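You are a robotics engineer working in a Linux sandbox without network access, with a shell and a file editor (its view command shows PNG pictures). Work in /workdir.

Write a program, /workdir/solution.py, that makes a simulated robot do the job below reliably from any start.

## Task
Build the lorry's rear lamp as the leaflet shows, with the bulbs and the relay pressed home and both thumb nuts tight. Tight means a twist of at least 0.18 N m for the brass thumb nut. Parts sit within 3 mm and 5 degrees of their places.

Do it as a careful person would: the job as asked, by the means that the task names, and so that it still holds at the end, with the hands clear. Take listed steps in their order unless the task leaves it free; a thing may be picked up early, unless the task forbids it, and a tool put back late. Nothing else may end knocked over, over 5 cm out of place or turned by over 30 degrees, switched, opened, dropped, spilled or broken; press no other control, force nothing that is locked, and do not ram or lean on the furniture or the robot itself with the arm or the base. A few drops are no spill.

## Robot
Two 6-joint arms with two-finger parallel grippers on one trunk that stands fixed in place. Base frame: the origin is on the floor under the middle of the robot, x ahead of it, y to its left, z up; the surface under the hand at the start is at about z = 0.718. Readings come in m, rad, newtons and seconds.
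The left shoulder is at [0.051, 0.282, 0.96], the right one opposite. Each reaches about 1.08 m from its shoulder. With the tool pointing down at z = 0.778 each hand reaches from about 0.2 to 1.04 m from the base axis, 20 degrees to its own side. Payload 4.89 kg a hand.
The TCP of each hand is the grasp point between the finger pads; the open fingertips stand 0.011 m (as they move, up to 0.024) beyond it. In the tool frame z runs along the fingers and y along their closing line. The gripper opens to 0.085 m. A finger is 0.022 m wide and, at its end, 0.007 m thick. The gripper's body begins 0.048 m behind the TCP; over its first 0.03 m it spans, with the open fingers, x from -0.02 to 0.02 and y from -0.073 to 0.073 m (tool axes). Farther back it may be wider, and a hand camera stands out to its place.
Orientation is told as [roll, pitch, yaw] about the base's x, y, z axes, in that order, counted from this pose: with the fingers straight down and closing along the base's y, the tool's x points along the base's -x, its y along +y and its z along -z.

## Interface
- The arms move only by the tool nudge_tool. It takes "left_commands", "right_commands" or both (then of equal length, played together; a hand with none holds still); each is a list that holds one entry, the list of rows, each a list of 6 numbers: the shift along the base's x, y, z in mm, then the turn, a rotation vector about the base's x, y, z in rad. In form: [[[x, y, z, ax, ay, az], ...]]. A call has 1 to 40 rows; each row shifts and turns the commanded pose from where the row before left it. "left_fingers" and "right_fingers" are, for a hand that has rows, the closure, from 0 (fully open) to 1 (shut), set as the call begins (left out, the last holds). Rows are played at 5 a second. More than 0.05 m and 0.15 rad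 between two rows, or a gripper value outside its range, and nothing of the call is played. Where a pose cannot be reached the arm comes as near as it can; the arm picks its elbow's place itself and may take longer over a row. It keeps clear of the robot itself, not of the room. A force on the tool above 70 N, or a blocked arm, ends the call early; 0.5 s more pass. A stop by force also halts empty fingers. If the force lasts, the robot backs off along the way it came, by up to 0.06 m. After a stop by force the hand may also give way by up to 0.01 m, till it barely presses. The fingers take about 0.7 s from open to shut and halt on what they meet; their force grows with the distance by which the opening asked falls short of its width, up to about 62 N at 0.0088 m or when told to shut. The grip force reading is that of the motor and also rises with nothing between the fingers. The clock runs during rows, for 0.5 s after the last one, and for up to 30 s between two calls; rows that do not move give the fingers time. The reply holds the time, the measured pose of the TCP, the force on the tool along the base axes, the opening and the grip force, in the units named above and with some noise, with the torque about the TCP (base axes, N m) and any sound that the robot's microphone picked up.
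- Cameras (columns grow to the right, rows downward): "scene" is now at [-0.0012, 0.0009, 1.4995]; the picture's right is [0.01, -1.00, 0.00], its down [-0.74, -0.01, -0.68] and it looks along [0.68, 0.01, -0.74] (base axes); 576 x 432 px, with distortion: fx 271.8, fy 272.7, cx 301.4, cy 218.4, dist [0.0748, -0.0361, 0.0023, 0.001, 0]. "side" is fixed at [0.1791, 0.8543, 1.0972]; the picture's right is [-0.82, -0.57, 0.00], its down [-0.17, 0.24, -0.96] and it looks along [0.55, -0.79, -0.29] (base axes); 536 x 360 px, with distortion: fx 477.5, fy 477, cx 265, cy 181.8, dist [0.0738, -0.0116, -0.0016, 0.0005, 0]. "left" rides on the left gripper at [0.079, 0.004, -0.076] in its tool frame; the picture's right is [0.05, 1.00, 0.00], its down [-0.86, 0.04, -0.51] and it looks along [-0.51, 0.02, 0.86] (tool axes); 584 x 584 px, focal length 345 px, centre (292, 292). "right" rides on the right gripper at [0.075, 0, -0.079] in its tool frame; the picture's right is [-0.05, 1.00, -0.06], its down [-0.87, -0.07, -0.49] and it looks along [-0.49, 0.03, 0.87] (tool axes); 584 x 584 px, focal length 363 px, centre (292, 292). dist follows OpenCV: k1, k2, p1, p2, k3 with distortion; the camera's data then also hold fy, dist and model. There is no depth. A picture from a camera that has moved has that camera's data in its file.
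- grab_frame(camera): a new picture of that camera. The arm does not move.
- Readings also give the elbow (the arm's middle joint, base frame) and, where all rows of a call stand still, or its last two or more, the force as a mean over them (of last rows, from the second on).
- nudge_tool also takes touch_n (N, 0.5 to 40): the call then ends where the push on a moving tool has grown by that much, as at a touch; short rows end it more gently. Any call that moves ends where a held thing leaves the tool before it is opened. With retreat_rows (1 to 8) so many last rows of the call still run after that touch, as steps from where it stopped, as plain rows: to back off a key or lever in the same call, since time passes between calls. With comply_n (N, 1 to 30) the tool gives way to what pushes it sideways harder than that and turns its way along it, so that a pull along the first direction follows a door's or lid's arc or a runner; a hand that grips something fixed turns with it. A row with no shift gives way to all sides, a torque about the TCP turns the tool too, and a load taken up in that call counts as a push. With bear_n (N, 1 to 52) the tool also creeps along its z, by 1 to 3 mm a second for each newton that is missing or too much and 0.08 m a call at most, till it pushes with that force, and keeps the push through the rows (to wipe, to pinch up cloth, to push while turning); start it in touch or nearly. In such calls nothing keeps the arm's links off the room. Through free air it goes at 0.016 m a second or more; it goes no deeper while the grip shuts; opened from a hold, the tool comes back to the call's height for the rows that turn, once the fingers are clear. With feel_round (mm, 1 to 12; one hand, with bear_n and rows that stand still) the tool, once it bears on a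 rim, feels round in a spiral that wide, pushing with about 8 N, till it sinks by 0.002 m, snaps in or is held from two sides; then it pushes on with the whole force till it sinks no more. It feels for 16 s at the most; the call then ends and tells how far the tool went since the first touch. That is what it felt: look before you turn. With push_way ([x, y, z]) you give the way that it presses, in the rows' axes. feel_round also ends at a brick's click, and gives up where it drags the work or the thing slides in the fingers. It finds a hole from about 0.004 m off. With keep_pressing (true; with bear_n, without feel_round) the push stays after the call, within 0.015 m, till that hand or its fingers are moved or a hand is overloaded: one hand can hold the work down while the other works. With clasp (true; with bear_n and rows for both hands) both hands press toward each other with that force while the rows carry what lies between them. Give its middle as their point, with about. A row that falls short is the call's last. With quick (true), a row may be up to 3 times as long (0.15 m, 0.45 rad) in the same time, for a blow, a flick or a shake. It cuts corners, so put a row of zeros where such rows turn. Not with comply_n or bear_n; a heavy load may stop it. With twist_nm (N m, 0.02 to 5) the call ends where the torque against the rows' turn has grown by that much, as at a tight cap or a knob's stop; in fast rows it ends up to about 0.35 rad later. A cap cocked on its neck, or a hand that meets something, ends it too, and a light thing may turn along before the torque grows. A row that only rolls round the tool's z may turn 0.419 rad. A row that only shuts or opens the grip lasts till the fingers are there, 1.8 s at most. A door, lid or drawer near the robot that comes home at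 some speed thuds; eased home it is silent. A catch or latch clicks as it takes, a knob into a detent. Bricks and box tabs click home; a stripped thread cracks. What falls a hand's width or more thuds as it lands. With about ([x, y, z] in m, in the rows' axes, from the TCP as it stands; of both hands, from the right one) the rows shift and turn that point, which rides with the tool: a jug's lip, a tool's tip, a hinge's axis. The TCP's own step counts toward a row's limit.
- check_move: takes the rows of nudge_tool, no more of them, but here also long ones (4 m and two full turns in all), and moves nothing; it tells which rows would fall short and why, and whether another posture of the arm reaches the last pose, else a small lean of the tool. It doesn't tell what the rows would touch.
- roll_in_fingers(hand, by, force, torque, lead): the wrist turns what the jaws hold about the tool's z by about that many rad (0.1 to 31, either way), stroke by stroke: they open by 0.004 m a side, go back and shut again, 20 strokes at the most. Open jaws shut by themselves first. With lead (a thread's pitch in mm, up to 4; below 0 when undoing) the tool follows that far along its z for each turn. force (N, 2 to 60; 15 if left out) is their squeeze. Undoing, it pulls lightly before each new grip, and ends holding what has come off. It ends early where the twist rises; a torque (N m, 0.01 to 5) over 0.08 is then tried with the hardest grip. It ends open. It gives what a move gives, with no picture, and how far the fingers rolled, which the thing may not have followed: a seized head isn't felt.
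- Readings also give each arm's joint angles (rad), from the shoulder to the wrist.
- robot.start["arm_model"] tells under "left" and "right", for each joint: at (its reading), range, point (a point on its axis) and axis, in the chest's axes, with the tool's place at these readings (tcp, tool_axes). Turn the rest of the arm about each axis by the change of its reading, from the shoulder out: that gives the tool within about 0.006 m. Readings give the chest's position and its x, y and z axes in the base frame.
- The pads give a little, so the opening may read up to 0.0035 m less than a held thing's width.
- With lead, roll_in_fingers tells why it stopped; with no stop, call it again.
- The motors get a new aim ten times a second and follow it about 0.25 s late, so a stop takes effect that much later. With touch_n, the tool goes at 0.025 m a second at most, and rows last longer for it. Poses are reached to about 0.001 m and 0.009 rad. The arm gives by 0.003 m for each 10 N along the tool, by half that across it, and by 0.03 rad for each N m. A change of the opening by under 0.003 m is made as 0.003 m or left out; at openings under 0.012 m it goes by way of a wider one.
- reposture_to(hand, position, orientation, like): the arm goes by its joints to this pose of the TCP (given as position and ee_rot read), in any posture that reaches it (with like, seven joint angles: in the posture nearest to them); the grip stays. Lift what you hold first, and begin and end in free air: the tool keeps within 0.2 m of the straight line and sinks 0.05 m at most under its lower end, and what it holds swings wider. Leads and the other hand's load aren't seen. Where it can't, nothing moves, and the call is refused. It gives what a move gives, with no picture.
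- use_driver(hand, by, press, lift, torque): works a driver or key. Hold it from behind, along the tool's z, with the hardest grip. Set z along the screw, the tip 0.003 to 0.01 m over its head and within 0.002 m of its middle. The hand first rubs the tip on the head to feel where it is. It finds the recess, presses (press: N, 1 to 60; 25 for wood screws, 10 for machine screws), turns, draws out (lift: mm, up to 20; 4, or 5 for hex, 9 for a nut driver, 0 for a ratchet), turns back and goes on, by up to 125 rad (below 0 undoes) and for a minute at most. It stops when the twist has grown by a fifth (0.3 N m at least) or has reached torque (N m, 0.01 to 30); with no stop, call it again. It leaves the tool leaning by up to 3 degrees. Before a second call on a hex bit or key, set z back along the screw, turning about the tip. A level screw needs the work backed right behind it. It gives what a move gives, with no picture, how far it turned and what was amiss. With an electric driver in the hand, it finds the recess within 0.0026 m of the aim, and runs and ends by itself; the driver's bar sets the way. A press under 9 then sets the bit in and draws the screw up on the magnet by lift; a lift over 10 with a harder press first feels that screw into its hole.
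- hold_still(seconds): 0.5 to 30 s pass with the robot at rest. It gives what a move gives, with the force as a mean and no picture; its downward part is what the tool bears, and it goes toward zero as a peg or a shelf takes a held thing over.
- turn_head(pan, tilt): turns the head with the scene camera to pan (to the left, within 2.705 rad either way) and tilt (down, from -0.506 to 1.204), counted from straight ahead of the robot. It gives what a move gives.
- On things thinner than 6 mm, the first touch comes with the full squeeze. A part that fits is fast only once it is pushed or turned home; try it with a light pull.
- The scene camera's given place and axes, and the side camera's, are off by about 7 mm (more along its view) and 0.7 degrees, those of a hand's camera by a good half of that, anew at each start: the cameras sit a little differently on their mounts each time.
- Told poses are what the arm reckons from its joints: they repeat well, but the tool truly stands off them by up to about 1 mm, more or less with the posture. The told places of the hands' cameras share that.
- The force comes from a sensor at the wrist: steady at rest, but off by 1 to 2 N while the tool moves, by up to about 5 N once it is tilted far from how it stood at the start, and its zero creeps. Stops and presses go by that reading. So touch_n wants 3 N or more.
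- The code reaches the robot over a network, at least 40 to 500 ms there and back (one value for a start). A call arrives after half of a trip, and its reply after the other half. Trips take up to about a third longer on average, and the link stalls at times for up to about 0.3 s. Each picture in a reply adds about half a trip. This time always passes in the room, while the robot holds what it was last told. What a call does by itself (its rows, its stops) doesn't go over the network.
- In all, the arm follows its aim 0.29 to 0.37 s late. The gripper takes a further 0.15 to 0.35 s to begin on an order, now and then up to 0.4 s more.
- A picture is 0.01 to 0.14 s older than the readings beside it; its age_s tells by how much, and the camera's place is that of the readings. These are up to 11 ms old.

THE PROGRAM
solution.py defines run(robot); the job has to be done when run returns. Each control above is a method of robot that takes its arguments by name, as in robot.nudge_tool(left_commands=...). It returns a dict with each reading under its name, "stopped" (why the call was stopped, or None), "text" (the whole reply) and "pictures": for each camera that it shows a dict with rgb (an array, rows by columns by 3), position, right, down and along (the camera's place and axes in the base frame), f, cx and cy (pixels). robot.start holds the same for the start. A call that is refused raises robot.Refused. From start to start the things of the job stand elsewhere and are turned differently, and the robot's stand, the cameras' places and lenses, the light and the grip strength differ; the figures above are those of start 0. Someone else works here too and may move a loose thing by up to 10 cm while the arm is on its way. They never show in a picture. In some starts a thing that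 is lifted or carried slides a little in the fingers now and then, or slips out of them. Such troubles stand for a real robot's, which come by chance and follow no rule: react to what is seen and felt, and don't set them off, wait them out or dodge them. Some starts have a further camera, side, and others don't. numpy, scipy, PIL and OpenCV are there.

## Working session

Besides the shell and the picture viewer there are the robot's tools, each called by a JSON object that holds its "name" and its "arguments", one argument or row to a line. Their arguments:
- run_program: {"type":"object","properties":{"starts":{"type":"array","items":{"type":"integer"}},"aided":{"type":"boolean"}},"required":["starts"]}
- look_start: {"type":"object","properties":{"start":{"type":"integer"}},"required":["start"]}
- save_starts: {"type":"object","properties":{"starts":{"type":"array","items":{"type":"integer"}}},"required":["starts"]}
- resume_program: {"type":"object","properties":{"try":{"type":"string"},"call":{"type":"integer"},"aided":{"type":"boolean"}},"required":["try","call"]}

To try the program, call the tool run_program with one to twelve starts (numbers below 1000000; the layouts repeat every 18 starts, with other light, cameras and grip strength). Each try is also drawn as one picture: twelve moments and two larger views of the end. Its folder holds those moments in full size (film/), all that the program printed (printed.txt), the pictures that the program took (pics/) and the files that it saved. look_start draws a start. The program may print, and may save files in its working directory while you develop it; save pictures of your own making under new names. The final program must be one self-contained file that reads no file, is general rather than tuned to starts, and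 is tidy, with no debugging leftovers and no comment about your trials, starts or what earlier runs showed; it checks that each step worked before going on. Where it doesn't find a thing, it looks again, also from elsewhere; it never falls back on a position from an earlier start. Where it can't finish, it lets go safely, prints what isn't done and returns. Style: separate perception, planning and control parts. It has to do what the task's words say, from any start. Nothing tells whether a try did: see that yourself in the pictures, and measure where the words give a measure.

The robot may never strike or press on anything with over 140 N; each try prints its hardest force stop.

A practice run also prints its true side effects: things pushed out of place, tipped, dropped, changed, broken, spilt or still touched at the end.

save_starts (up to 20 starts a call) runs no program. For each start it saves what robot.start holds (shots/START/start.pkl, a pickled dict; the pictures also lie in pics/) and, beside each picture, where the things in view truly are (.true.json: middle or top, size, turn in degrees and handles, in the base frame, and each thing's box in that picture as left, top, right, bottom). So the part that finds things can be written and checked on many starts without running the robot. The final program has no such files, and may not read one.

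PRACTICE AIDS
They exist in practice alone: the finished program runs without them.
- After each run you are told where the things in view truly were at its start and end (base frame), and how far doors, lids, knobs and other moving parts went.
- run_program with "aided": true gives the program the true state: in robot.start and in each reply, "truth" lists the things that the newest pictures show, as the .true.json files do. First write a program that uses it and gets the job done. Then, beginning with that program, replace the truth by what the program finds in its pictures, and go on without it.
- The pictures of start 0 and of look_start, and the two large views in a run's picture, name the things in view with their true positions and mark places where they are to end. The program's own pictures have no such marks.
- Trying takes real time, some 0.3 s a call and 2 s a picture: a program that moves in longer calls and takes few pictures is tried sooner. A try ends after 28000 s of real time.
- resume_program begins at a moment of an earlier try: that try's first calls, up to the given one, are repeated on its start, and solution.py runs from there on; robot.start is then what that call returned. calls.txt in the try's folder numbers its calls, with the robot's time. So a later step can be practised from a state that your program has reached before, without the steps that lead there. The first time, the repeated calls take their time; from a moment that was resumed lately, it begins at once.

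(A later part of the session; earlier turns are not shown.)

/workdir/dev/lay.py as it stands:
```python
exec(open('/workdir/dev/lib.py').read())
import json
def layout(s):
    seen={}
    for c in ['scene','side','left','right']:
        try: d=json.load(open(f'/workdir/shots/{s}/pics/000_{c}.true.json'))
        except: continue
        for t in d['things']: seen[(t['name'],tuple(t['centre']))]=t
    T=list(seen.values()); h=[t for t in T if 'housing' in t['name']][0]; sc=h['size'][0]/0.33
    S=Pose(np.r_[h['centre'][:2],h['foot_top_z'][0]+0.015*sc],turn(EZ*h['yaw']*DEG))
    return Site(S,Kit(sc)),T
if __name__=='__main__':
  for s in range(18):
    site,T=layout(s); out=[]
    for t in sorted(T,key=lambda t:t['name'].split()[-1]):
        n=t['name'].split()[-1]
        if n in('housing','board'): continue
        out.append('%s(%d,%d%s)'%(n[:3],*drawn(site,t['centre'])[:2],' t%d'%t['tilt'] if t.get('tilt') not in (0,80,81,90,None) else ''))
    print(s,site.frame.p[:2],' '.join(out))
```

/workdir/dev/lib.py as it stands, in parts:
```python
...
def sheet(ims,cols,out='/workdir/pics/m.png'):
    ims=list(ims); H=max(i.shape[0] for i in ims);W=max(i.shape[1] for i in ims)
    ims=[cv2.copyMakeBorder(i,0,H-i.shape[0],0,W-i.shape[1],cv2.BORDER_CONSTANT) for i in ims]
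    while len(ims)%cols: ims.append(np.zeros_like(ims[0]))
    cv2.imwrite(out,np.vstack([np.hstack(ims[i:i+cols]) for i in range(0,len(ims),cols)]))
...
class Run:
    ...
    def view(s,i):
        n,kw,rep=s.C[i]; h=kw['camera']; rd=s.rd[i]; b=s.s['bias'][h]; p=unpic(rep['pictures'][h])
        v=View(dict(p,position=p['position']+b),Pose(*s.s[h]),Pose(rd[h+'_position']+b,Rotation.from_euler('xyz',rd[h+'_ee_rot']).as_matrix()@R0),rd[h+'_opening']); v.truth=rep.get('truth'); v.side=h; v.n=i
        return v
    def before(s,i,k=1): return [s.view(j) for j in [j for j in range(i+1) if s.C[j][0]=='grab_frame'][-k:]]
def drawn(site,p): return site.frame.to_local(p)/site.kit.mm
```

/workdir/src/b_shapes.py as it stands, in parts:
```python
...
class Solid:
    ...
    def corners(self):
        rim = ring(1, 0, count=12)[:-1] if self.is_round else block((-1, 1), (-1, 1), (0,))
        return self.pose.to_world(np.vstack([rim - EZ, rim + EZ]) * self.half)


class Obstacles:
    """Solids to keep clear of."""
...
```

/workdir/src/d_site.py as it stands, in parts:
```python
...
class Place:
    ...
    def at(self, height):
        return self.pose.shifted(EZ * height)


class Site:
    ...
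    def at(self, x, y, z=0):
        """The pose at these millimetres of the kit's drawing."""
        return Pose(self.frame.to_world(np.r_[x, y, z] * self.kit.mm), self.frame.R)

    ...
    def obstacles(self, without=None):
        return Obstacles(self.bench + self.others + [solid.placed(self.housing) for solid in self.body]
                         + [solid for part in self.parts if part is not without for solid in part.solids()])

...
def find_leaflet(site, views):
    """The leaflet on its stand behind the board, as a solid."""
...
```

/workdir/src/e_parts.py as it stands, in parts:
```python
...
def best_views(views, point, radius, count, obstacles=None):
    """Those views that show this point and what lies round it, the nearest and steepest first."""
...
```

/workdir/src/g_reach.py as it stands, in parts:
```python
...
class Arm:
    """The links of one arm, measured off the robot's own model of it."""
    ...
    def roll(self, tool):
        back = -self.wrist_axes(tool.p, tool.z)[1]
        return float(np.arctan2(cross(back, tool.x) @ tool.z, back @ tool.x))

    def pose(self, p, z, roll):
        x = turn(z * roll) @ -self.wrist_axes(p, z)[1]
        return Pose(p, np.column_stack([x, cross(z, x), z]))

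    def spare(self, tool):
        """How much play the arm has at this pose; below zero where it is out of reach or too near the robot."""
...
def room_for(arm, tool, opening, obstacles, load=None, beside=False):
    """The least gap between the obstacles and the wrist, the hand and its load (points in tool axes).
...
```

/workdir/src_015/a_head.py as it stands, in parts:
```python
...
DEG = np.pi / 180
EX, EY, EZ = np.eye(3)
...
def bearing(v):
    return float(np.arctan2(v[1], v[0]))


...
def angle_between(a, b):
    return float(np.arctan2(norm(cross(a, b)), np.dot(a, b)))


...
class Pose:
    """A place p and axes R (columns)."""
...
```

```bash
cd /workdir; cat src/e_parts.py; cat dev/logger.py dev/trace.py
```

```text
# ======================================================================================
# Perception: the loose parts
# ======================================================================================

CONVINCING = {"reflector": 0.19, "bulb": 0.16, "lens": 0.25, "bezel": 0.25, "thumb nut": 0.22, "relay": 0.2}


class Part:
    """One part of the kit: its kind, its colour if that matters, and its pose (None while that isn't known)."""

    def __init__(self, kind, colour=None):
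        self.kind, self.colour = kind, colour
        self.pose, self.seated = None, False

    middle = property(lambda self: self.kind.middle(self.pose))

    def solids(self):
        return [solid.placed(self.pose, 0 if self.seated else MM) for solid in self.kind.body] if self.pose else []

    def is_in(self, seat):
        skews = [norm(rotvec_of(self.pose.R.T @ (seat.pose @ spin).R)) for spin in self.kind.spins]
        skew = angle_between(self.pose.z, EZ) if self.kind.is_round else min(skews)
        off = self.middle - self.kind.middle(seat.pose)
        return norm(flat(off)) < 3 * MM and seat.home - 2.5 * MM < off[2] < 3 * MM and skew < 5 * DEG


def best_views(views, point, radius, count, obstacles=None):
    """Those views that show this point and what lies round it, the nearest and steepest first."""
    def shows(view):
        if view.depth(point) < 0.05 or not view.sees(point):
            return False
        sight = point + np.arange(0.012, 0.16, 0.008)[:, None] * unit(view.eye.p - point)
        return obstacles is None or obstacles.distances(sight).min() > 0

    def merit(view):
        way = view.eye.p - point
        return view.sees(point + ring(radius, 0, count=12)).mean() ** 2 * unit(way)[2] / norm(way)

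    return list(itertools.islice(filter(shows, sorted(views, key=merit, reverse=True)), count))


def mask_lenses(site, part, view):
    """Leaves the fitted lenses out of a view, as far as they stand taller than this part."""
    top = part.pose.to_world(part.kind.points)[:, 2].max()
    for lens in site.parts:
        if lens.seated and lens.kind is site.kit.lens and top < lens.pose.p[2] + lens.kind.height:
            view.hide(np.maximum(lens.solids()[-1].corners(), (-np.inf, -np.inf, top)))
    return view


def colour_at(point, reach, views):
    """The name of the colour that the pictures show round this point."""
    points = point + lattice(*[(axis, reach, 0.45 * reach) for axis in (EX, EY, EZ)])
    pixels = np.vstack([view.colours(points)[view.sees(points)] for view in views] + [np.zeros((1, 3))])
    hue, saturation, _ = cv2.cvtColor(np.float32([[np.median(pixels, axis=0)]]), cv2.COLOR_RGB2HSV)[0, 0]
    if 190 < hue < 270 and saturation > 0.25:
        return "blue"
    if saturation < 0.48:
        return "white"
    return "amber" if 14 < hue < 70 else "other" if 70 <= hue < 330 else "red"


def has_colour(kit, part, pose, views):
    """Whether a part at this pose shows its own colour. A nut is brass on its top or its flank; a bulb's cap is not."""
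    if part.kind not in (kit.nut, kit.bulb):
        return part.colour in (None, colour_at(part.kind.middle(pose), 0.007, views))
    middle = kit.nut.middle(pose)
    on_top = any(colour_at(middle, 0.005, [view]) == "amber" for view in views)
    flanks = [(middle + 13 * kit.mm * unit(flat(view.eye.p - middle)), view) for view in views]
    on_flank = any(colour_at(flank, 0.002, [view]) == "amber" for flank, view in flanks)
    return on_top or on_flank if part.kind is kit.nut else not on_top


def along_stripes(kit, pose, views, turns):
    """Turns a bulb about its globe until its axis runs along the streaks of light on its cap."""
    across, up = np.meshgrid(np.arange(-6.5, 6.6, 0.25), np.arange(4, 16.1, 0.25))
    turns, start, state = np.array(turns).T, pose, np.zeros(len(turns))
    for _ in range(3):
        normal, right = np.eye(len(state)), -state
        for view in views:
            front = unit(np.cross(pose.z, np.cross(view.eye.p - pose.p, pose.z)))
            side = np.cross(front, pose.z)
            points = pose.p + kit.mm * np.dstack([across, np.sqrt(7.6 ** 2 - across ** 2), up]) @ [side, front, pose.z]
            if view.sees(points).all() and abs(unit(view.eye.p - pose.p) @ pose.z) < 0.8:
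                rise, slope = (g[3:-3, 3:-3] for g in np.gradient(blur(view.colours(points).mean(2), 1.5)))
                skew = -(rise * slope).sum() / ((slope * slope).sum() + 1)
                weight = min(60 * (slope * slope).sum() / (((rise + skew * slope) ** 2).sum() + 1), 4000)
                effect = front @ turns
                normal, right = normal + weight * np.outer(effect, effect), right + weight * skew * effect
        state = state + np.linalg.solve(normal, right)
        pose = start.turned(turn(turns @ state), kit.bulb.middle(start))
    return pose


def tumbling(kind, pose):
    """The axes about which a part's turning shows."""
    return [pose.x, pose.y] if kind.is_round else [pose.x, pose.y, pose.z]


def loose(kind, pose):
    return freedoms(0.004 * np.eye(3), [0.15 * axis for axis in tumbling(kind, pose)])


def plausibility(site, kind, pose):
    """From 1 down to 0 as a part at this pose would be sunk into the bench, or be where another thing is."""
    rivals = [part for part in site.parts if (part.seated if part.kind is kind else not part.seated)]
    taken = Obstacles([site.leaflet] + [solid for part in rivals for solid in part.solids()])
    overlap = (taken.distances(pose.to_world(kind.filling)) < -MM).mean()
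    sunk = -site.ground().distances(pose.to_world(kind.points[kind.points[:, 2] > -MM])).min()
    return np.interp(sunk / MM, (1.5, 3.5, 6), (1, 0.4, 0)) if overlap < 0.12 else 0.0


def fit_part(kit, kind, pose, views, shifts, turns):
    pose, score = fit(kind.shape, pose, views, freedoms(shifts, turns))
    if kind is kit.bulb and len(turns):
        pose, _ = fit(kit.globe, along_stripes(kit, pose, views, turns), views, freedoms(shifts), (2.0, 1.3, 1.0))
    return pose, score


def refine(site, kind, pose, views):
    """Fits a part from a near guess; where it is all but flat on the surface or in a socket, it is taken to be so."""
    kit = site.kit
    pose, score = fit_part(kit, kind, pose, views, 0.005 * np.eye(3), [0.15 * axis for axis in tumbling(kind, pose)])
    middle = kind.middle(pose)
    if kind.is_round:
        tilt = min(kind.tilts, key=lambda t: abs(t * DEG - angle_between(pose.z, EZ))) * DEG
        onto = swing(pose.z, heading(bearing(pose.z)) * np.sin(tilt) + EZ * np.cos(tilt))
    else:
        onto = swing(max(np.vstack([pose.R.T, -pose.R.T]), key=lambda axis: axis[2]), EZ)
    tidy = [Pose(socket.p, swing(pose.z, EZ) @ pose.R) for socket in site.sockets(kind) if pose.z[2] > 0.8]
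    if norm(rotvec_of(onto)) < (10 if kind is kit.bulb else 25) * DEG:
        tidy.append(kind.resting(onto @ pose.R, site.floor(middle)))
    for level in tidy:
        if norm(kind.middle(level) - middle) < 6 * MM:
            turns = [] if kind.is_round and abs(level.z[2]) > 0.99 else [0.15 * EZ]
            level, level_score = fit_part(kit, kind, level, views, [0.004 * EX, 0.004 * EY], turns)
            if level_score > (0.6 if kind is kit.bulb else 0.82) * score:
                return level, level_score
    return pose, score


def blades_seen(kit, pose, view):
    """The evidence for the relay's blades, as far as its case doesn't hide them."""
    line = Outline(kit.blades, pose, view)
    case = cv2.convexHull(view.project(pose.to_world(kit.relay.shape.solids[0])).astype(np.float32))[:, 0]
    hidden = inside_hull(case, line.uv, -3) & (pose.to_local(view.eye.p)[2] > 0)
    return (line.evidence(line.uv, 1.0) - 0.15)[~hidden & (pose.to_local(line.points)[:, 2] < -MM)].sum()


def label_seen(kit, pose, view):
    """The evidence for the short and the long line of print on the relay's top."""
    top = floor_grid(Pose(EZ * RELAY_TOP), (-12, 12.1), (-8, 8.1), 0.5)
    x, y, points = top[..., 0], top[..., 1], pose.to_world(top * kit.mm)
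    if unit(view.eye.p - points[0, 0]) @ pose.z < 0.35 or not view.sees(points).all():
        return 0.0
    lines = np.float32((np.abs(np.abs(y) - 2.5) < 1.6) & (np.abs(x) < np.where(y > 0, 4.5, 10)))
    red = view.colours(points)[..., 0]
    likeness = cv2.matchTemplate(blur(red, 1.5), blur(lines, 1.5)[3:-3, 3:-3], cv2.TM_CCOEFF_NORMED)
    return 100 * (max(likeness.max(), 0.4) - 0.6)


def right_way_round(site, pose, views):
    """Turns the relay's all but cubic case the way that its blades and label show. Gives its pose and match."""
    kit = site.kit

    def merit(at):
        points = at.to_world(kit.relay.points)
        sunk = max(0, (site.floor(points) - points)[:, 2].max() / MM - 3)
        seen = sum(blades_seen(kit, at, view) + label_seen(kit, at, view) for view in views)
        return seen - 5 * sunk - norm(at.R - pose.R)

    ways = [pose.turned(pose.R @ way @ pose.R.T, kit.relay.middle(pose))
            for way in Rotation.create_group("O").as_matrix()]
    return max((refine(site, kit.relay, way, views) for way in ways), key=lambda found: merit(found[0]))


def pin_down(site, kind, guess, views):
    """Fits a part from a rough guess, also where it leans on an edge. Gives its pose and match."""
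    about, starts = kind.middle(guess), [guess]
    leans = [heading(angle) * 14 * DEG for angle in np.arange(8) * np.pi / 4]
    if kind is site.kit.bulb:
        leans = [EZ * yaw * DEG for yaw in range(20, 360, 20)]
        starts.append(guess.turned(turn(cross(EZ, guess.z) * 18 * DEG), about))
    elif kind is site.kit.bezel:
        leans = lattice((EZ, 2.5 * DEG, 1.2 * DEG), (guess.y, 10 * DEG, 3.2 * DEG))
        starts = [guess.shifted(guess.x * x * site.kit.mm) for x, _ in SOCKETS]
    guesses = starts + [start.turned(turn(lean), about) for start in starts for lean in leans]
    ray = unit(views[0].eye.p - about)
    shifts = lattice((EX, 4.6 * MM, 1.5 * MM), (EY, 4.6 * MM, 1.5 * MM), (ray, 0.0121, 0.003))
    pose, _ = search(kind.shape, guesses, views, shifts, functools.partial(loose, kind))
    return refine(site, kind, pose, views)


def any_way_up(site, kind, near, views):
    """The likeliest fits of a part that lies somehow within a few centimetres of this point."""
    turns = [turn(EZ * yaw) @ turn(EY * tilt) for tilt in np.arange(0, 181, 20) * DEG
             for yaw in np.linspace(0, 2 * np.pi, 1 + round(15 * np.sin(tilt)), endpoint=False)]
    shifts = lattice((EX, 0.025, 0.003), (EY, 0.025, 0.003), (unit(views[0].eye.p - near), 0.021, 0.005))
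    guesses = likeliest(kind.shape, [Pose(near - R @ kind.shape.middle, R) for R in turns], views, shifts, 2.0, 7.0)
    guesses = [fit(kind.shape, guess, views, loose(kind, guess), (4.0, 2.5, 1.5))[0] for guess in guesses]
    guesses.sort(key=lambda guess: -explained(kind.shape, guess, views))
    end_for_end = [guesses[0] @ Pose(end, turn(EX * np.pi)) for end in (EZ * kind.height, 2 * kind.shape.middle)]
    return [refine(site, kind, guess, views) for guess in guesses[:6] + end_for_end]


def look_into(site, kind, guess, views):
    """The pose and match of a part that may have tumbled from the guess; an unlike pose needs more evidence."""
    def merit(found):
        at, _ = found
        return plausibility(site, kind, at) * explained(kind.shape, at, views) * (1.25 if at.z @ guess.z > 0.85 else 1)

    if kind is site.kit.bezel:
        others = [pin_down(site, kind, guess.shifted(EZ * rise), views) for rise in (-0.025, 0.025, 0.05)]
    else:
        others = any_way_up(site, kind, kind.middle(guess), views)
    near, other = pin_down(site, kind, guess, views), max(others, key=merit)
    pose, score = other if merit(other) > 1.2 * merit(near) else near
    if kind is site.kit.relay:
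        pose, score = right_way_round(site, pose, views)
    return pose, score if plausibility(site, kind, pose) else 0.0


def examine(site, part, views):
    """A part's pose as close views show it, or None if they don't show it near where it was thought to be."""
    kind = part.kind
    pose, score = look_into(site, kind, part.pose, [mask_lenses(site, part, view) for view in views])
    enough = (18 if kind.can_rest(pose) else 42) * (0.8 if pose.z @ part.pose.z > 0.85 else 1)
    is_seen = score > CONVINCING[kind.name] and explained(kind.shape, pose, views) > enough
    return pose if is_seen and has_colour(site.kit, part, pose, views) else None


def sightings(site, kind, views, tiles, guesses):
    """Rough poses at which the pictures may show a part of this kind, the likeliest first."""
    square = lattice((site.frame.x, 0.049, 0.003), (site.frame.y, 0.049, 0.003))
    side, found = round(len(square) ** 0.5), []
    for tile in tiles:
        shown, shifts = best_views(views, tile, 0.065, 2), site.floor(tile + square) - tile
        poses = [guess.shifted(tile) for guess in guesses]
        scores = np.array([scan(kind.shape, pose, shown, shifts, 1.8, 7.0) for pose in poses])
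        best = scores.max(0)
        peaks = (ndimage.maximum_filter(best.reshape(side, side), 11).ravel() == best) & (best > 0.04)
        found += [(best[i], poses[scores[:, i].argmax()].shifted(shifts[i])) for i in np.flatnonzero(peaks)]
    return [pose for _, pose in sorted(found, key=lambda sighting: -sighting[0])]


def shine(pose, views):
    """The contrast on a bulb's cap, from 0 to 1."""
    points = pose.to_world(lattice((EX, 0.005, 0.001), (EY, 0.005, 0.001), (EZ, 0.006, 0.002)) + 0.01 * EZ)
    dark, light = np.array([np.percentile(view.colours(points).mean(1), (8, 92)) for view in views]).T
    return float(np.median((light - dark) / (light + 10)))


def candidates(site, parts, views, tiles, thorough=False):
    """Searches the tiles for these parts, all of one kind. Gives poses, the likeliest first, with the parts they suit.

    A thorough search also finds what lies another way up or on top of something.
    """
    kit, kind, obstacles, spots, fits = site.kit, parts[0].kind, site.obstacles(), [], []
    holders = site.holders.get(kind, [])
    lifts = (0, 10, 24, 56) if thorough else (np.ptp(RIBS[0][2]) * (kind is kit.bezel),)
    tilts = kind.tilts if thorough else kind.tilts[:1]
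    rests = [rest.shifted(EZ * lift * kit.mm) for rest in kind.rests(tilts) for lift in lifts]
    for guess in holders + sightings(site, kind, views, tiles, rests):
        spot = kind.middle(guess)
        is_taken = obstacles.distances(spot[None])[0] < -2 * MM or any(norm(spot - other) < 0.012 for other in spots)
        if is_taken or (site.floor(spot)[2] > site.housing.p[2] - MM and not thorough):
            continue
        shown = best_views(views, spot, kind.radius, 3, obstacles)
        if not shown or not (kind is kit.bulb or any(has_colour(kit, part, guess, shown) for part in parts)):
            continue
        pose, score = (look_into if thorough else pin_down)(site, kind, guess, shown)
        if score > 0.8 * CONVINCING[kind.name]:
            if kind is kit.bulb:
                score = (0.5 + shine(pose, shown)) * explained(kind.shape, pose, shown) / len(shown)
            suited = [part for part in parts if has_colour(kit, part, pose, shown)]
            fits.append((score * (3 + kind.can_rest(pose)) * (1 + plausibility(site, kind, pose)), pose, suited))
        spots.append(spot)
        if len(spots) > len(holders) + 16:
            break
    return [(pose, suited) for _, pose, suited in sorted(fits, key=lambda found: -found[0]) if suited]


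def find_parts(site, parts, views, tiles, thorough):
    """Notes where these parts, all of one kind, are likely to be."""
    for pose, suited in candidates(site, parts, views, tiles, thorough):
        part = next((part for part in suited if not part.pose), None)
        if part and site.obstacles().distances(part.kind.middle(pose)[None])[0] > -2 * MM:
            part.pose = pose


def seen_at(kit, kind, pose, view):
    """Whether one picture shows a part within about two millimetres of this pose."""
    shape = kit.globe if kind is kit.bulb else kind.shape
    ray = unit(kind.middle(pose) - view.eye.p)
    across = unit(cross(ray, view.eye.y))
    found, score = fit(shape, pose, [view], freedoms([0.002 * across, 0.002 * cross(ray, across)]))
    return score > 0.6 * CONVINCING[kind.name] and norm(found.p - pose.p) < 2.2 * MM


import pickle as _pk
np.set_printoptions(precision=2,suppress=True,linewidth=220)
_LOG=open('log.txt','w')
def log(*a): print(*a,file=_LOG,flush=True)
class Logged:
    def __init__(s,r):
        s.all={}; s.r=r; s.Refused=r.Refused; s.n=0; s.f=open('calls.pkl','wb'); s.start=r.start; s.truth=r.start.get('truth'); s.dump('start',{},r.start)
    def dump(s,name,kw,rep):
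        rep=dict(rep)
        if rep.get('pictures'): rep['pictures']={c:dict(p,rgb=cv2.imencode('.png',np.ascontiguousarray(p['rgb']))[1]) for c,p in rep['pictures'].items()}
        _pk.dump((name,kw,rep),s.f); s.f.flush()
    def __getattr__(s,name):
        def f(**kw):
            rep=getattr(s.r,name)(**kw); s.n+=1; s.dump(name,kw,rep)
            if name=='grab_frame': s.truth=rep.get('truth'); s.all.update({(t['name'],tuple(t['centre'])):t for t in s.truth or []})
            h=kw.get('hand') or ('left' if 'left_commands' in kw else 'right' if 'right_commands' in kw else None)
            o={k:(round(v,3) if isinstance(v,float) else v) for k,v in kw.items() if 'commands' not in k and k!='hand'}
            t='  #%d %s %s'%(s.n,name[:5],o or '')
            if h and h+'_position' in rep:
                if h+'_commands' in kw: t+=' %drows'%len(kw[h+'_commands'][0])
                ex={k:v for k,v in rep.items() if not k.startswith(('left','right','chest','head','time','stopped','text','pictures','truth'))}
                t+=' %s t%.0f p%s r%s F%s T%s op%.1f g%.0f %s %s'%(h[0],rep['time'],np.array(rep[h+'_position'])*1000,np.round(np.array(rep[h+'_ee_rot'])/DEG,1),np.array(rep[h+'_wrist_force']),np.array(rep[h+'_wrist_torque']),rep[h+'_opening']*1000,rep[h+'_gripper_force'],ex or '',(rep['stopped'] or '').replace("; the commanded pose now lies on the row's line, as far along as the tool got",''))
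            log(' '.join(t.split()))
            return rep
        return f

import time as _time
MID={'bezel':5,'lens':28,'reflector':13,'relay':9.5,'thumb nut':7.5,'bulb':23.5}
_R=[None]; _SITE=[None]
def drawn(site,p): return site.frame.to_local(p)/site.kit.mm
def vs_truth(kind,pose):
    if pose is None: return 'None'
    site=_SITE[0]; m=pose.to_world([0,0,MID[kind.name]*site.kit.mm]); ts=[t for t in (_R[0].truth or []) if kind.name in t['name']]
    o='at%s t%.0f'%(drawn(site,m).round(1),angle_between(pose.z,EZ)/DEG)
    if ts:
        t=min(ts,key=lambda t:norm(m-t['centre'])); o+=' err%s T%s'%(((m-t['centre'])*1000).round(1),t['tilt'])
    return ' '.join(o.split())
def _wrap(owner,name,after=None,before=None):
    f=owner[name] if isinstance(owner,dict) else getattr(owner,name)
    def g(*a,**k):
        if before: before(*a,**k)
        t=_time.process_time()
        try: r=f(*a,**k)
        except (Mishap,Trouble) as e:
            log('!!',name,type(e).__name__,e,'#%d'%_R[0].n); raise
        if after: after(r,*a,**k)
        return r
    owner.__setitem__(name,g) if isinstance(owner,dict) else setattr(owner,name,g)
G=globals()
def _n(): return '#%d'%_R[0].n
def _ex(r,site,part,views): _SITE[0]=site; log('EXAMINE',_n(),part.kind.name,vs_truth(part.kind,r),'s%.2f'%match(part.kind.shape,r,views) if r else 'was '+vs_truth(part.kind,part.pose)); _keep('examine',kind=part.kind.name,guess=part.pose,pose=r)
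_wrap(G,'examine',_ex)
def _seen(r,kit,kind,pose,view):
    shape=kit.globe if kind is kit.bulb else kind.shape; ray=unit(kind.middle(pose)-view.eye.p); ac=unit(cross(ray,view.eye.y))
    P,s=fit(shape,pose,[view],freedoms([0.002*ac,0.002*cross(ray,ac)]))
    log('SEEN' if r else 'NOTSEEN',_n(),kind.name,vs_truth(kind,pose),'s%.2f'%s,((P.p-pose.p)*1000).round(1)); _keep('seen',kind=kind.name,pose=pose,r=r)
_wrap(G,'seen_at',_seen)
def _pl(p,arms,site,part,seat,shunned=()):
    log('PLAN',part.kind.name,p and '%s c%.1f tilt%d/%d w%.0f op%.0f/%.0f %s'%('LR'[arms.index(p.arm)],p.cost,round(angle_between(p.pick.tool.z,-EZ)/DEG),round(angle_between(p.put.tool.z,-EZ)/DEG),p.grip.width*1000,p.pick.opening*1000,p.put.opening*1000,'seat' if p.place is seat else drawn(site,p.place.pose.p).round()))
_wrap(G,'plan_transfer',_pl)
_KF=open('keep.pkl','wb')
def _keep(what,**k): _pk.dump((what,_R[0].n,{a:((b.p,b.R) if isinstance(b,Pose) else b) for a,b in k.items()}),_KF); _KF.flush()
def _su(site,sc):
    _SITE[0]=site; log('SITE',site.frame.p*1000,bearing(site.frame.x)/DEG,site.kit.scale,[h.bias*1000 for h in sc.arms.hands])
    _keep('site',frame=site.frame,scale=site.kit.scale,**{h.side:h.mount_error for h in sc.arms.hands},bias={h.side:h.bias for h in sc.arms.hands})
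    keep=_R[0].truth; _R[0].truth=list(_R[0].all.values())
    for p in site.parts: log('FOUND',p.kind.name,vs_truth(p.kind,p.pose))
    _R[0].truth=keep
_wrap(Scout,'set_up',_su)
_wrap(Scout,'measure_housing',lambda r,s,h:log('CAL',_n(),h.side,r[0].p*1000,bearing(r[0].x)/DEG,r[1]))
def _ca(r,site,parts,views,tiles,thorough=False):
    if _SITE[0] or thorough: _SITE[0]=site; log('SEARCH',_n(),thorough,parts[0].kind.name,[drawn(site,parts[0].kind.middle(p)).round().tolist() for p,_ in r[:3]])
_wrap(G,'candidates',_ca)
for _m in ('take','set_down','press_home','tighten','bring'): _wrap(Fitter,_m)
def _lb(s,hand,tool,place):
    if _R[0].truth is not None: hand.look(); log('INHAND',_n(),vs_truth(hand.part.kind,hand.tool@hand.held))
_wrap(Fitter,'lower',lambda r,s,hand,tool,place:log('LOWER',_n(),((hand.tool.p-tool.p)*1000).round(1)),_lb)
_wrap(Fitter,'draw_out',lambda r,s,hand,above:log('DRAW',_n(),r))
_wrap(Fitter,'let_go',before=lambda s:log('LETGO',_n()))
def _hn(r,site,views,reach):
    t=[t for t in (_R[0].truth or []) if 'housing' in t['name']]
    log('HOUSING',_n(),r and '%s %.2f s%.2f'%(drawn(site,r.p)[:2].round(1),wrap(bearing(r.x)-bearing(site.frame.x))/DEG,match(site.kit.housing,r,views)),t and drawn(site,np.array(t[0]['centre']))[:2].round(1)); _keep('housing',pose=r)
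_wrap(G,'housing_near',_hn)
_wrap(G,'do_step',before=lambda f,kind,colour,seat:log('==== STEP',kind.name,colour or '',_n(),'t%.0f'%f.arms.hands[0].readings['time']))
_run=run
def run(robot):
    _R[0]=Logged(robot)
    try: _run(_R[0])
    except Exception:
        import traceback; log(traceback.format_exc()); raise
    log('END')
```

```bash
cd /workdir; ls runs/020_start205 runs/019_start205; tail -30 runs/020_start205/log.txt | cut -c1-220; cat dev/sum.sh dev/dr.sh dev/cl.sh; cat dev/t11.py
```

```text
runs/019_start205:
calls.txt
film
film.png
pics
printed.txt
solution.py

runs/020_start205:
calls.pkl
calls.txt
film
film.png
keep.pkl
log.txt
pics
printed.txt
solution.py
#574 grab_ {'camera': 'right'}
HOUSING #574 [1.2 0.2] -0.47 s0.77 [ 0.9 -0.4]
#575 nudge {'quick': True, 'right_fingers': 0.0} 13rows r t1415 p[ 912.5 -271.8 861.1] r[ -0.1 -20. 59. ] F[2. 0.5 0. ] T[-0.04 0.29 0.07] op85.2 g0
#576 grab_ {'camera': 'right'}
#577 nudge {'quick': True, 'right_fingers': 0.0} 9rows r t1418 p[ 944.8 -271.1 879.6] r[ 5.7 -14.9 -11.9] F[ 1.2 -0.1 -0.4] T[0.03 0.16 0.01] op85.2 g0
#578 grab_ {'camera': 'right'}
EXAMINE #578 relay at[262.1 245.5 -10. ] t90 err[ 1.1 -0.5 0.5] T90 s0.55
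PLAN relay None
LETGO #578
#579 nudge 3rows r t1425 p[ 943.5 -274.2 909.6] r[ 5.7 -14.9 -11.8] F[ 1. 0. -0.9] T[0.03 0.13 0.01] op85.2 g0
#580 nudge {'quick': True, 'right_fingers': 0.0} 11rows r t1428 p[699.3 17.3 931.7] r[-0.2 -0.2 -0.1] F[ 1.5 0.5 -0.4] T[-0.04 0.2 0. ] op85.2 g0
#581 grab_ {'camera': 'right'}
HOUSING #581 [1.1 0.2] -0.49 s0.79 [ 0.9 -0.4]
#582 nudge {'quick': True, 'right_fingers': 0.0} 12rows r t1432 p[ 916.3 -258.5 861. ] r[ -0.1 -20. 9.2] F[ 1.2 -0.4 -0.2] T[0.08 0.17 0.06] op85.2 g0
#583 grab_ {'camera': 'right'}
#584 nudge {'quick': True, 'right_fingers': 0.0} 11rows r t1435 p[ 953.7 -316.3 843.5] r[ 7.6 -2.6 -60.9] F[ 1.1 0.3 -0.1] T[-0.02 0.17 0. ] op85.2 g0
#585 grab_ {'camera': 'right'}
EXAMINE #585 relay at[262.1 245.4 -10. ] t90 err[ 0.9 -0.4 0.5] T90 s0.51
PLAN relay None
LETGO #585
#586 nudge 3rows r t1442 p[ 950.1 -317.5 872.9] r[ 7.6 -2.6 -60.9] F[ 1.1 -0.1 -0.4] T[ 0.04 0.16 -0.02] op85.2 g0
#587 nudge {'quick': True, 'right_fingers': 0.0} 13rows r t1446 p[699.7 17.1 931.5] r[ 0. -0.2 -0.1] F[ 1.3 -0.1 -0.7] T[ 0.03 0.18 -0.01] op85.2 g0
#588 grab_ {'camera': 'right'}
HOUSING #588 [1.3 0.3] -0.49 s0.80 [ 0.9 -0.4]
!! bring Trouble a relay did not get to its seat: no grip has room #588
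!! do_step Trouble a relay did not get to its seat: no grip has room #588
LETGO #588
#589 nudge 3rows r t1448 p[699.7 17.2 961.9] r[ 0. -0.2 -0.2] F[ 1.2 0.2 -0.8] T[-0.01 0.18 -0.02] op85.2 g0
#590 nudge {'quick': True} 14rows r t1451 p[ 451.2 -498.2 1000.4] r[-0.1 -0.2 -0.3] F[ 1.3 0.4 -0.3] T[-0.04 0.2 -0.02] op85.2 g0
END
cd /workdir; B=$1; shift
for s in "$@"; do echo "#### $s"; grep -v '^ *#' runs/${B}_start$s/log.txt | python3 -c "
import sys,re
L=[l.rstrip() for l in sys.stdin]
def big(l,t):
    m=re.search(r'err\[([^\]]*)\]',l)
    return m and sum(float(x)**2 for x in m.group(1).split())>t*t
steps=[[]]
for l in L:
    if l.startswith('===='): steps.append([])
    steps[-1].append(l)
for l in steps[0]:
    if l.startswith('FOUND') and ('None' in l or big(l,14 if 'relay' in l else 5)) or l.startswith('!!') or l.startswith('SITE'): print(l[:150])
for st in steps[1:]:
    if any(l.startswith(('!!','NOTSEEN','SEARCH','Trace')) for l in st):
        for l in st:
            if not l.startswith(('SEEN','LETGO')) and not (l.startswith('HOUSING') and 'None' not in l): print(l[:130])
print('LOWER',' '.join(st[0].split()[2][:3]+':'+','.join(l.rstrip(' ]').split()[-1] for l in st if l.startswith('LOWER')) for st in steps[1:]))
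print([l for l in L if l.startswith('HOUSING')][-1:])
"; done
cd /workdir; B=$1; shift
for s in "$@"; do echo "#### $s"; grep -v '^ *#' runs/${B}_start$s/log.txt | python3 -c "
import sys,re
L=[l.rstrip() for l in sys.stdin]
on=0;k=0
for l in L:
    if l.startswith('===='): on=0; kind=l.split()[2]
    if l.startswith('!! DROP'): on=1;k=0
    if on and not l.startswith(('LETGO','SEEN','HOUSING','INHAND','LOWER','TWIST','END','DRAW')) and 'dropped' not in l and not (l.startswith('SEARCH') and kind not in l) and not (l.startswith('PLAN') and 'None' in l):
        k+=1
        if k<${N:-14}: print(re.sub(r'\.\d\b','',l).replace('EXAMINE','EX').replace(' '+kind,'',not l.startswith('!!'))[:110])
"; done
cd /workdir; awk -v a=$2 -v b=$3 '{ if ($1 ~ /^#/) n=substr($1,2)+0; if (n>=a && n<=b) print }' runs/$1/log.txt | grep -v grab_ | sed -e "s/the force on the tool changed by as much as was asked/TOUCH/; s/; the commanded pose is now the measured one//; s/stopped in row/@/; s/(left hand)//; s/(right hand)//; s/, 'push_way': .0, 0, -1.//; s/'the \(right\|left\) tool went since the first touch': //; s/nudge //; s/'//g; s/\(right\|left\)_fingers/f/; s/{stops so far[^}]*}//" | cut -c1-${4:-260}
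exec(open('/workdir/dev/lay.py').read().split("if __name__")[0])
import time
def truth_pose(site,t,kind,mid,az):
    R=turn(EZ*az)@turn(EY*t['tilt']*DEG)
    if kind.name=='relay': R=R@turn(EZ*np.pi)
    if kind.name=='bezel': R=turn(EZ*t['yaw']*DEG)
    P=Pose(np.array(t['centre'])-R[:,2]*mid*site.kit.mm,R)
    if t['tilt'] in (0,80,81,90) and kind.name not in ('bezel','thumb nut') and not (kind.name=='bulb' and t['tilt']==0): P=kind.resting(R,site.floor(kind.middle(P)))
    return P
rng=np.random.default_rng(1)
for s in map(int,sys.argv[1:]):
    site,T=layout(s); kit=site.kit; mm=kit.mm; st=pickle.load(open(f'/workdir/shots/{s}/start.pkl','rb'))
    arms=[Arm(st['arm_model'][h],Pose(st['chest position'],np.array(st['chest axes']).T)) for h in('left','right')]
    site.leaflet=Solid.box(((-215, 215), (-10, 310), (-200, 5)), MM).placed(site.at(0,0.225/mm,-24)@Pose(R=turn(EX*60*DEG)))
    site.parts=[]
    todo=[]
    for kind,n,mid in ((kit.reflector,'reflector',13),(kit.bulb,'bulb',23.5),(kit.lens,'lens',28),(kit.bezel,'bezel',5),(kit.nut,'nut',7.5),(kit.relay,'relay',9.5)):
        for t,seat in zip(sorted([t for t in T if n in t['name']],key=lambda t:t['name']),site.seats[kind]):
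            p=Part(kind); ob=site.obstacles()
            p.pose=max((truth_pose(site,t,kind,mid,az) for az in rng.uniform(0,6.3,40)),key=lambda P:min(ob.distances(P.to_world(kind.points)).min(),-0.0007)); site.parts.append(p); todo.append((p,seat))
    out=[]; t0=time.time()
    for p,seat in todo:
        o=p.kind.name[:3]
        for k in range(4):
            t1=time.time(); pl=plan_transfer(arms,site,p,seat)
            if not pl: o+=' NONE'; break
            o+=' %s%.1f/%d/%d/m%d'%('LR'[arms.index(pl.arm)],pl.cost,round(angle_between(pl.pick.tool.z,-EZ)/DEG),round(angle_between(pl.put.tool.z,-EZ)/DEG),round((pl.pick.opening-pl.grip.width)*1000))+('(%ds)'%(time.time()-t1) if time.time()-t1>2 else ''); p.pose=pl.place.pose
            if pl.place is seat: break
        p.pose=seat.at(seat.home); p.seated=True
        if not pl or k or pl.cost>1.5: out.append(o)
    print(s,'%ds'%(time.time()-t0),' | '.join(out),flush=True)
```

```bash
cd /workdir; cat > dev/p3.py <<'EOF'
exec(open('/workdir/dev/lib.py').read())
R=Run('020_start205'); site=R.site; kit=R.kit
n0=[k for k in R.K if k[0]=='site'][0][1]; idx=[i for i in range(n0+1) if R.C[i][0]=='grab_frame' and R.C[i][1]['camera']!='scene']
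vs=[R.view(i) for h in ('left','right') for i in [i for i in idx if R.C[i][1]['camera']==h][11:19]]
site.leaflet=find_leaflet(site,best_views(vs,site.at(0,230).p,0.2,8))
st=R.C[0][2]
arms=[Arm(st['arm_model'][h],Pose(st['chest position'],np.array(st['chest axes']).T)) for h in('left','right')]
ex=[k for k in R.K if k[0]=='examine' and k[2]['kind']=='relay']
part=[p for p in site.parts if p.kind is kit.relay][0]
part.pose=Pose(*ex[0][2]['pose'])
if __name__=='__main__':
    print('leaflet',drawn(site,site.leaflet.corners()).round())
    print([t for v in vs for t in v.truth if 'leaflet' in t['name']][:1])
    print(part.pose.p,part.pose.R, drawn(site,part.middle), site.frame.p, bearing(site.frame.x)/DEG)
    ob=site.obstacles(part)
    for arm in arms[1:]:
      for g in kit.relay.grips:
        tool=part.pose@g.pose
        tilt=angle_between(tool.z,-EZ)/DEG
        if tilt<64 and abs(tool.y[2])<.5:
            print('w%.0f c%.1f tilt%.0f z%s y%s spare%.3f roll%.0f room%.1f'%(g.width*1000,g.cost,tilt,tool.z,tool.y,arm.spare(tool),arm.roll(tool)/DEG,1000*room_for(arm,tool,g.width,ob)), 'leaf%.1f'%(1000*room_for(arm,tool,g.width,Obstacles([site.leaflet]))))
    v=R.before(ex[0][1],2); sheet([x.rgb[:,:,::-1] for x in v],2)
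EOF
python3 dev/p3.py; grep -n "relay" runs/020_start205/log.txt | head -5 | cut -c1-200
```

```text
leaflet [[-200.  396. -110.]
 [-200.  558.  171.]
 [ 236.  397. -110.]
 [ 236.  560.  171.]
 [-199.  216.   -6.]
 [-200.  378.  275.]
 [ 237.  217.   -6.]
 [ 236.  380.  275.]]
[{'name': 'lamp leaflet', 'centre': [1.021, -0.012, 0.85], 'size': [0.42, 0.193, 0.265], 'yaw': -92.0, 'tilt': 0, 'foot_top_z': [0.717, 0.983]}]
[ 0.92 -0.26  0.73] [[ 0.   -0.83  0.56]
 [-0.   -0.56 -0.83]
 [ 1.    0.   -0.  ]] [266.48 248.62 -10.  ] [ 0.69 -0.    0.74] -91.87508397005006
w28 c0.0 tilt55 z[-0.46  0.68 -0.57] y[-0.83 -0.56  0.  ] spare-0.103 roll-149 room-10.8 leaf7.7
w28 c1.2 tilt55 z[-0.46  0.68 -0.57] y[-0.83 -0.56  0.  ] spare-0.105 roll-149 room-7.9 leaf10.8
w28 c2.5 tilt55 z[-0.46  0.68 -0.57] y[-0.83 -0.56  0.  ] spare-0.109 roll-149 room-3.3 leaf16.1
w28 c0.0 tilt45 z[-0.4   0.58 -0.71] y[-0.83 -0.56  0.  ] spare-0.075 roll-142 room-0.3 leaf7.7
w28 c1.2 tilt45 z[-0.4   0.58 -0.71] y[-0.83 -0.56  0.  ] spare-0.076 roll-142 room3.2 leaf9.9
w28 c2.5 tilt45 z[-0.4   0.58 -0.71] y[-0.83 -0.56  0.  ] spare-0.080 roll-143 room8.9 leaf14.5
w28 c0.0 tilt35 z[-0.32  0.47 -0.82] y[-0.83 -0.56  0.  ] spare-0.048 roll-137 room0.2 leaf7.7
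w28 c1.2 tilt35 z[-0.32  0.47 -0.82] y[-0.83 -0.56  0.  ] spare-0.049 roll-137 room4.2 leaf9.4
w28 c2.5 tilt35 z[-0.32  0.47 -0.82] y[-0.83 -0.56  0.  ] spare-0.052 roll-137 room10.8 leaf13.1
w28 c0.0 tilt0 z[-0.  0. -1.] y[-0.83 -0.56  0.  ] spare0.033 roll-123 room-16.7 leaf-16.7
w28 c1.2 tilt0 z[-0.  0. -1.] y[-0.83 -0.56  0.  ] spare0.033 roll-123 room-15.5 leaf-15.5
w28 c2.5 tilt0 z[-0.  0. -1.] y[-0.83 -0.56  0.  ] spare0.033 roll-123 room-15.5 leaf-15.5
w28 c0.0 tilt45 z[ 0.4  -0.58 -0.71] y[-0.83 -0.56  0.  ] spare0.084 roll-120 room-29.0 leaf-29.0
w28 c1.2 tilt45 z[ 0.4  -0.58 -0.71] y[-0.83 -0.56  0.  ] spare0.084 roll-120 room-31.2 leaf-31.2
w28 c2.5 tilt45 z[ 0.4  -0.58 -0.71] y[-0.83 -0.56  0.  ] spare0.086 roll-120 room-25.9 leaf-25.9
w28 c0.0 tilt45 z[ 0.4  -0.58 -0.71] y[ 0.83  0.56 -0.  ] spare0.084 roll60 room-29.0 leaf-29.0
w28 c1.2 tilt45 z[ 0.4  -0.58 -0.71] y[ 0.83  0.56 -0.  ] spare0.084 roll60 room-31.2 leaf-31.2
w28 c2.5 tilt45 z[ 0.4  -0.58 -0.71] y[ 0.83  0.56 -0.  ] spare0.086 roll60 room-25.9 leaf-25.9
w28 c0.0 tilt0 z[-0. -0. -1.] y[ 0.83  0.56 -0.  ] spare0.033 roll57 room-16.7 leaf-16.7
w28 c1.2 tilt0 z[-0. -0. -1.] y[ 0.83  0.56 -0.  ] spare0.033 roll57 room-15.5 leaf-15.5
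w28 c2.5 tilt0 z[-0. -0. -1.] y[ 0.83  0.56 -0.  ] spare0.033 roll57 room-15.5 leaf-15.5
w28 c0.0 tilt35 z[-0.32  0.47 -0.82] y[ 0.83  0.56 -0.  ] spare-0.048 roll43 room0.2 leaf7.7
w28 c1.2 tilt35 z[-0.32  0.47 -0.82] y[ 0.83  0.56 -0.  ] spare-0.049 roll43 room4.2 leaf9.4
w28 c2.5 tilt35 z[-0.32  0.47 -0.82] y[ 0.83  0.56 -0.  ] spare-0.052 roll43 room10.8 leaf13.1
w28 c0.0 tilt45 z[-0.4   0.58 -0.71] y[ 0.83  0.56 -0.  ] spare-0.075 roll38 room-0.3 leaf7.7
w28 c1.2 tilt45 z[-0.4   0.58 -0.71] y[ 0.83  0.56 -0.  ] spare-0.076 roll38 room3.2 leaf9.9
w28 c2.5 tilt45 z[-0.4   0.58 -0.71] y[ 0.83  0.56 -0.  ] spare-0.080 roll37 room8.9 leaf14.5
w28 c0.0 tilt55 z[-0.46  0.68 -0.57] y[ 0.83  0.56 -0.  ] spare-0.103 roll31 room-0.3 leaf7.7
w28 c1.2 tilt55 z[-0.46  0.68 -0.57] y[ 0.83  0.56 -0.  ] spare-0.105 roll31 room2.5 leaf10.8
w28 c2.5 tilt55 z[-0.46  0.68 -0.57] y[ 0.83  0.56 -0.  ] spare-0.109 roll31 room7.1 leaf16.1
w28 c0.0 tilt20 z[-0.19  0.28 -0.94] y[-0.83 -0.56  0.  ] spare-0.010 roll-130 room0.0 leaf0.0
w28 c0.0 tilt20 z[ 0.19 -0.28 -0.94] y[-0.83 -0.56  0.  ] spare0.067 roll-120 room-23.9 leaf-23.9
w28 c0.0 tilt20 z[ 0.19 -0.28 -0.94] y[ 0.83  0.56 -0.  ] spare0.067 roll60 room-23.9 leaf-23.9
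w28 c0.0 tilt20 z[-0.19  0.28 -0.94] y[ 0.83  0.56 -0.  ] spare-0.010 roll50 room0.0 leaf0.0
w40 c8.0 tilt60 z[-0.72 -0.49 -0.5 ] y[-0.56  0.83 -0.  ] spare-0.217 roll-14 room-136.3 leaf-136.3
w40 c8.0 tilt45 z[-0.58 -0.4  -0.71] y[-0.56  0.83 -0.  ] spare-0.158 roll-20 room-104.3 leaf-104.3
w40 c8.0 tilt30 z[-0.41 -0.28 -0.87] y[-0.56  0.83 -0.  ] spare-0.094 roll-26 room-58.2 leaf-58.2
w40 c8.0 tilt15 z[-0.21 -0.15 -0.97] y[-0.56  0.83 -0.  ] spare-0.028 roll-30 room-42.4 leaf-42.4
w40 c8.0 tilt0 z[-0. -0. -1.] y[-0.56  0.83 -0.  ] spare0.036 roll-33 room-15.6 leaf-15.6
w40 c8.0 tilt15 z[ 0.21  0.15 -0.97] y[-0.56  0.83 -0.  ] spare0.095 roll-35 room-6.2 leaf-6.2
w40 c8.0 tilt30 z[ 0.41  0.28 -0.87] y[-0.56  0.83 -0.  ] spare0.143 roll-34 room-5.5 leaf-5.5
w40 c8.0 tilt45 z[ 0.58  0.4  -0.71] y[-0.56  0.83 -0.  ] spare0.171 roll-32 room-10.2 leaf-5.0
w40 c8.0 tilt60 z[ 0.72  0.49 -0.5 ] y[-0.56  0.83 -0.  ] spare0.172 roll-25 room-32.1 leaf-4.4
w40 c8.0 tilt60 z[-0.72 -0.49 -0.5 ] y[ 0.56 -0.83  0.  ] spare-1.000 roll166 room-136.3 leaf-136.3
w40 c8.0 tilt45 z[-0.58 -0.4  -0.71] y[ 0.56 -0.83  0.  ] spare-0.158 roll160 room-104.3 leaf-104.3
w40 c8.0 tilt30 z[-0.41 -0.28 -0.87] y[ 0.56 -0.83  0.  ] spare-0.094 roll154 room-79.6 leaf-79.6
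w40 c8.0 tilt15 z[-0.21 -0.15 -0.97] y[ 0.56 -0.83  0.  ] spare-0.028 roll150 room-68.3 leaf-68.3
w40 c8.0 tilt0 z[-0. -0. -1.] y[ 0.56 -0.83  0.  ] spare0.036 roll147 room-45.0 leaf-45.0
w40 c8.0 tilt15 z[ 0.21  0.15 -0.97] y[ 0.56 -0.83  0.  ] spare0.095 roll145 room-20.4 leaf-20.4
w40 c8.0 tilt30 z[ 0.41  0.28 -0.87] y[ 0.56 -0.83  0.  ] spare0.143 roll146 room-5.5 leaf-5.5
w40 c8.0 tilt45 z[ 0.58  0.4  -0.71] y[ 0.56 -0.83  0.  ] spare0.171 roll148 room-5.0 leaf-5.0
w40 c8.0 tilt60 z[ 0.72  0.49 -0.5 ] y[ 0.56 -0.83  0.  ] spare0.172 roll155 room-10.5 leaf-4.4
91:FOUND relay at[270. 245.1 -11.9] t84 err[ 0.3 -8.2 -1.4] T90
633:==== STEP relay  #504 t1239
638:EXAMINE #508 relay at[262. 245.4 -10. ] t90 err[ 0.9 -0.4 0.5] T90 s0.51
639:PLAN relay None
649:EXAMINE #515 relay at[262.2 245.6 -10. ] t90 err[ 1.1 -0.5 0.5] T90 s0.54
```

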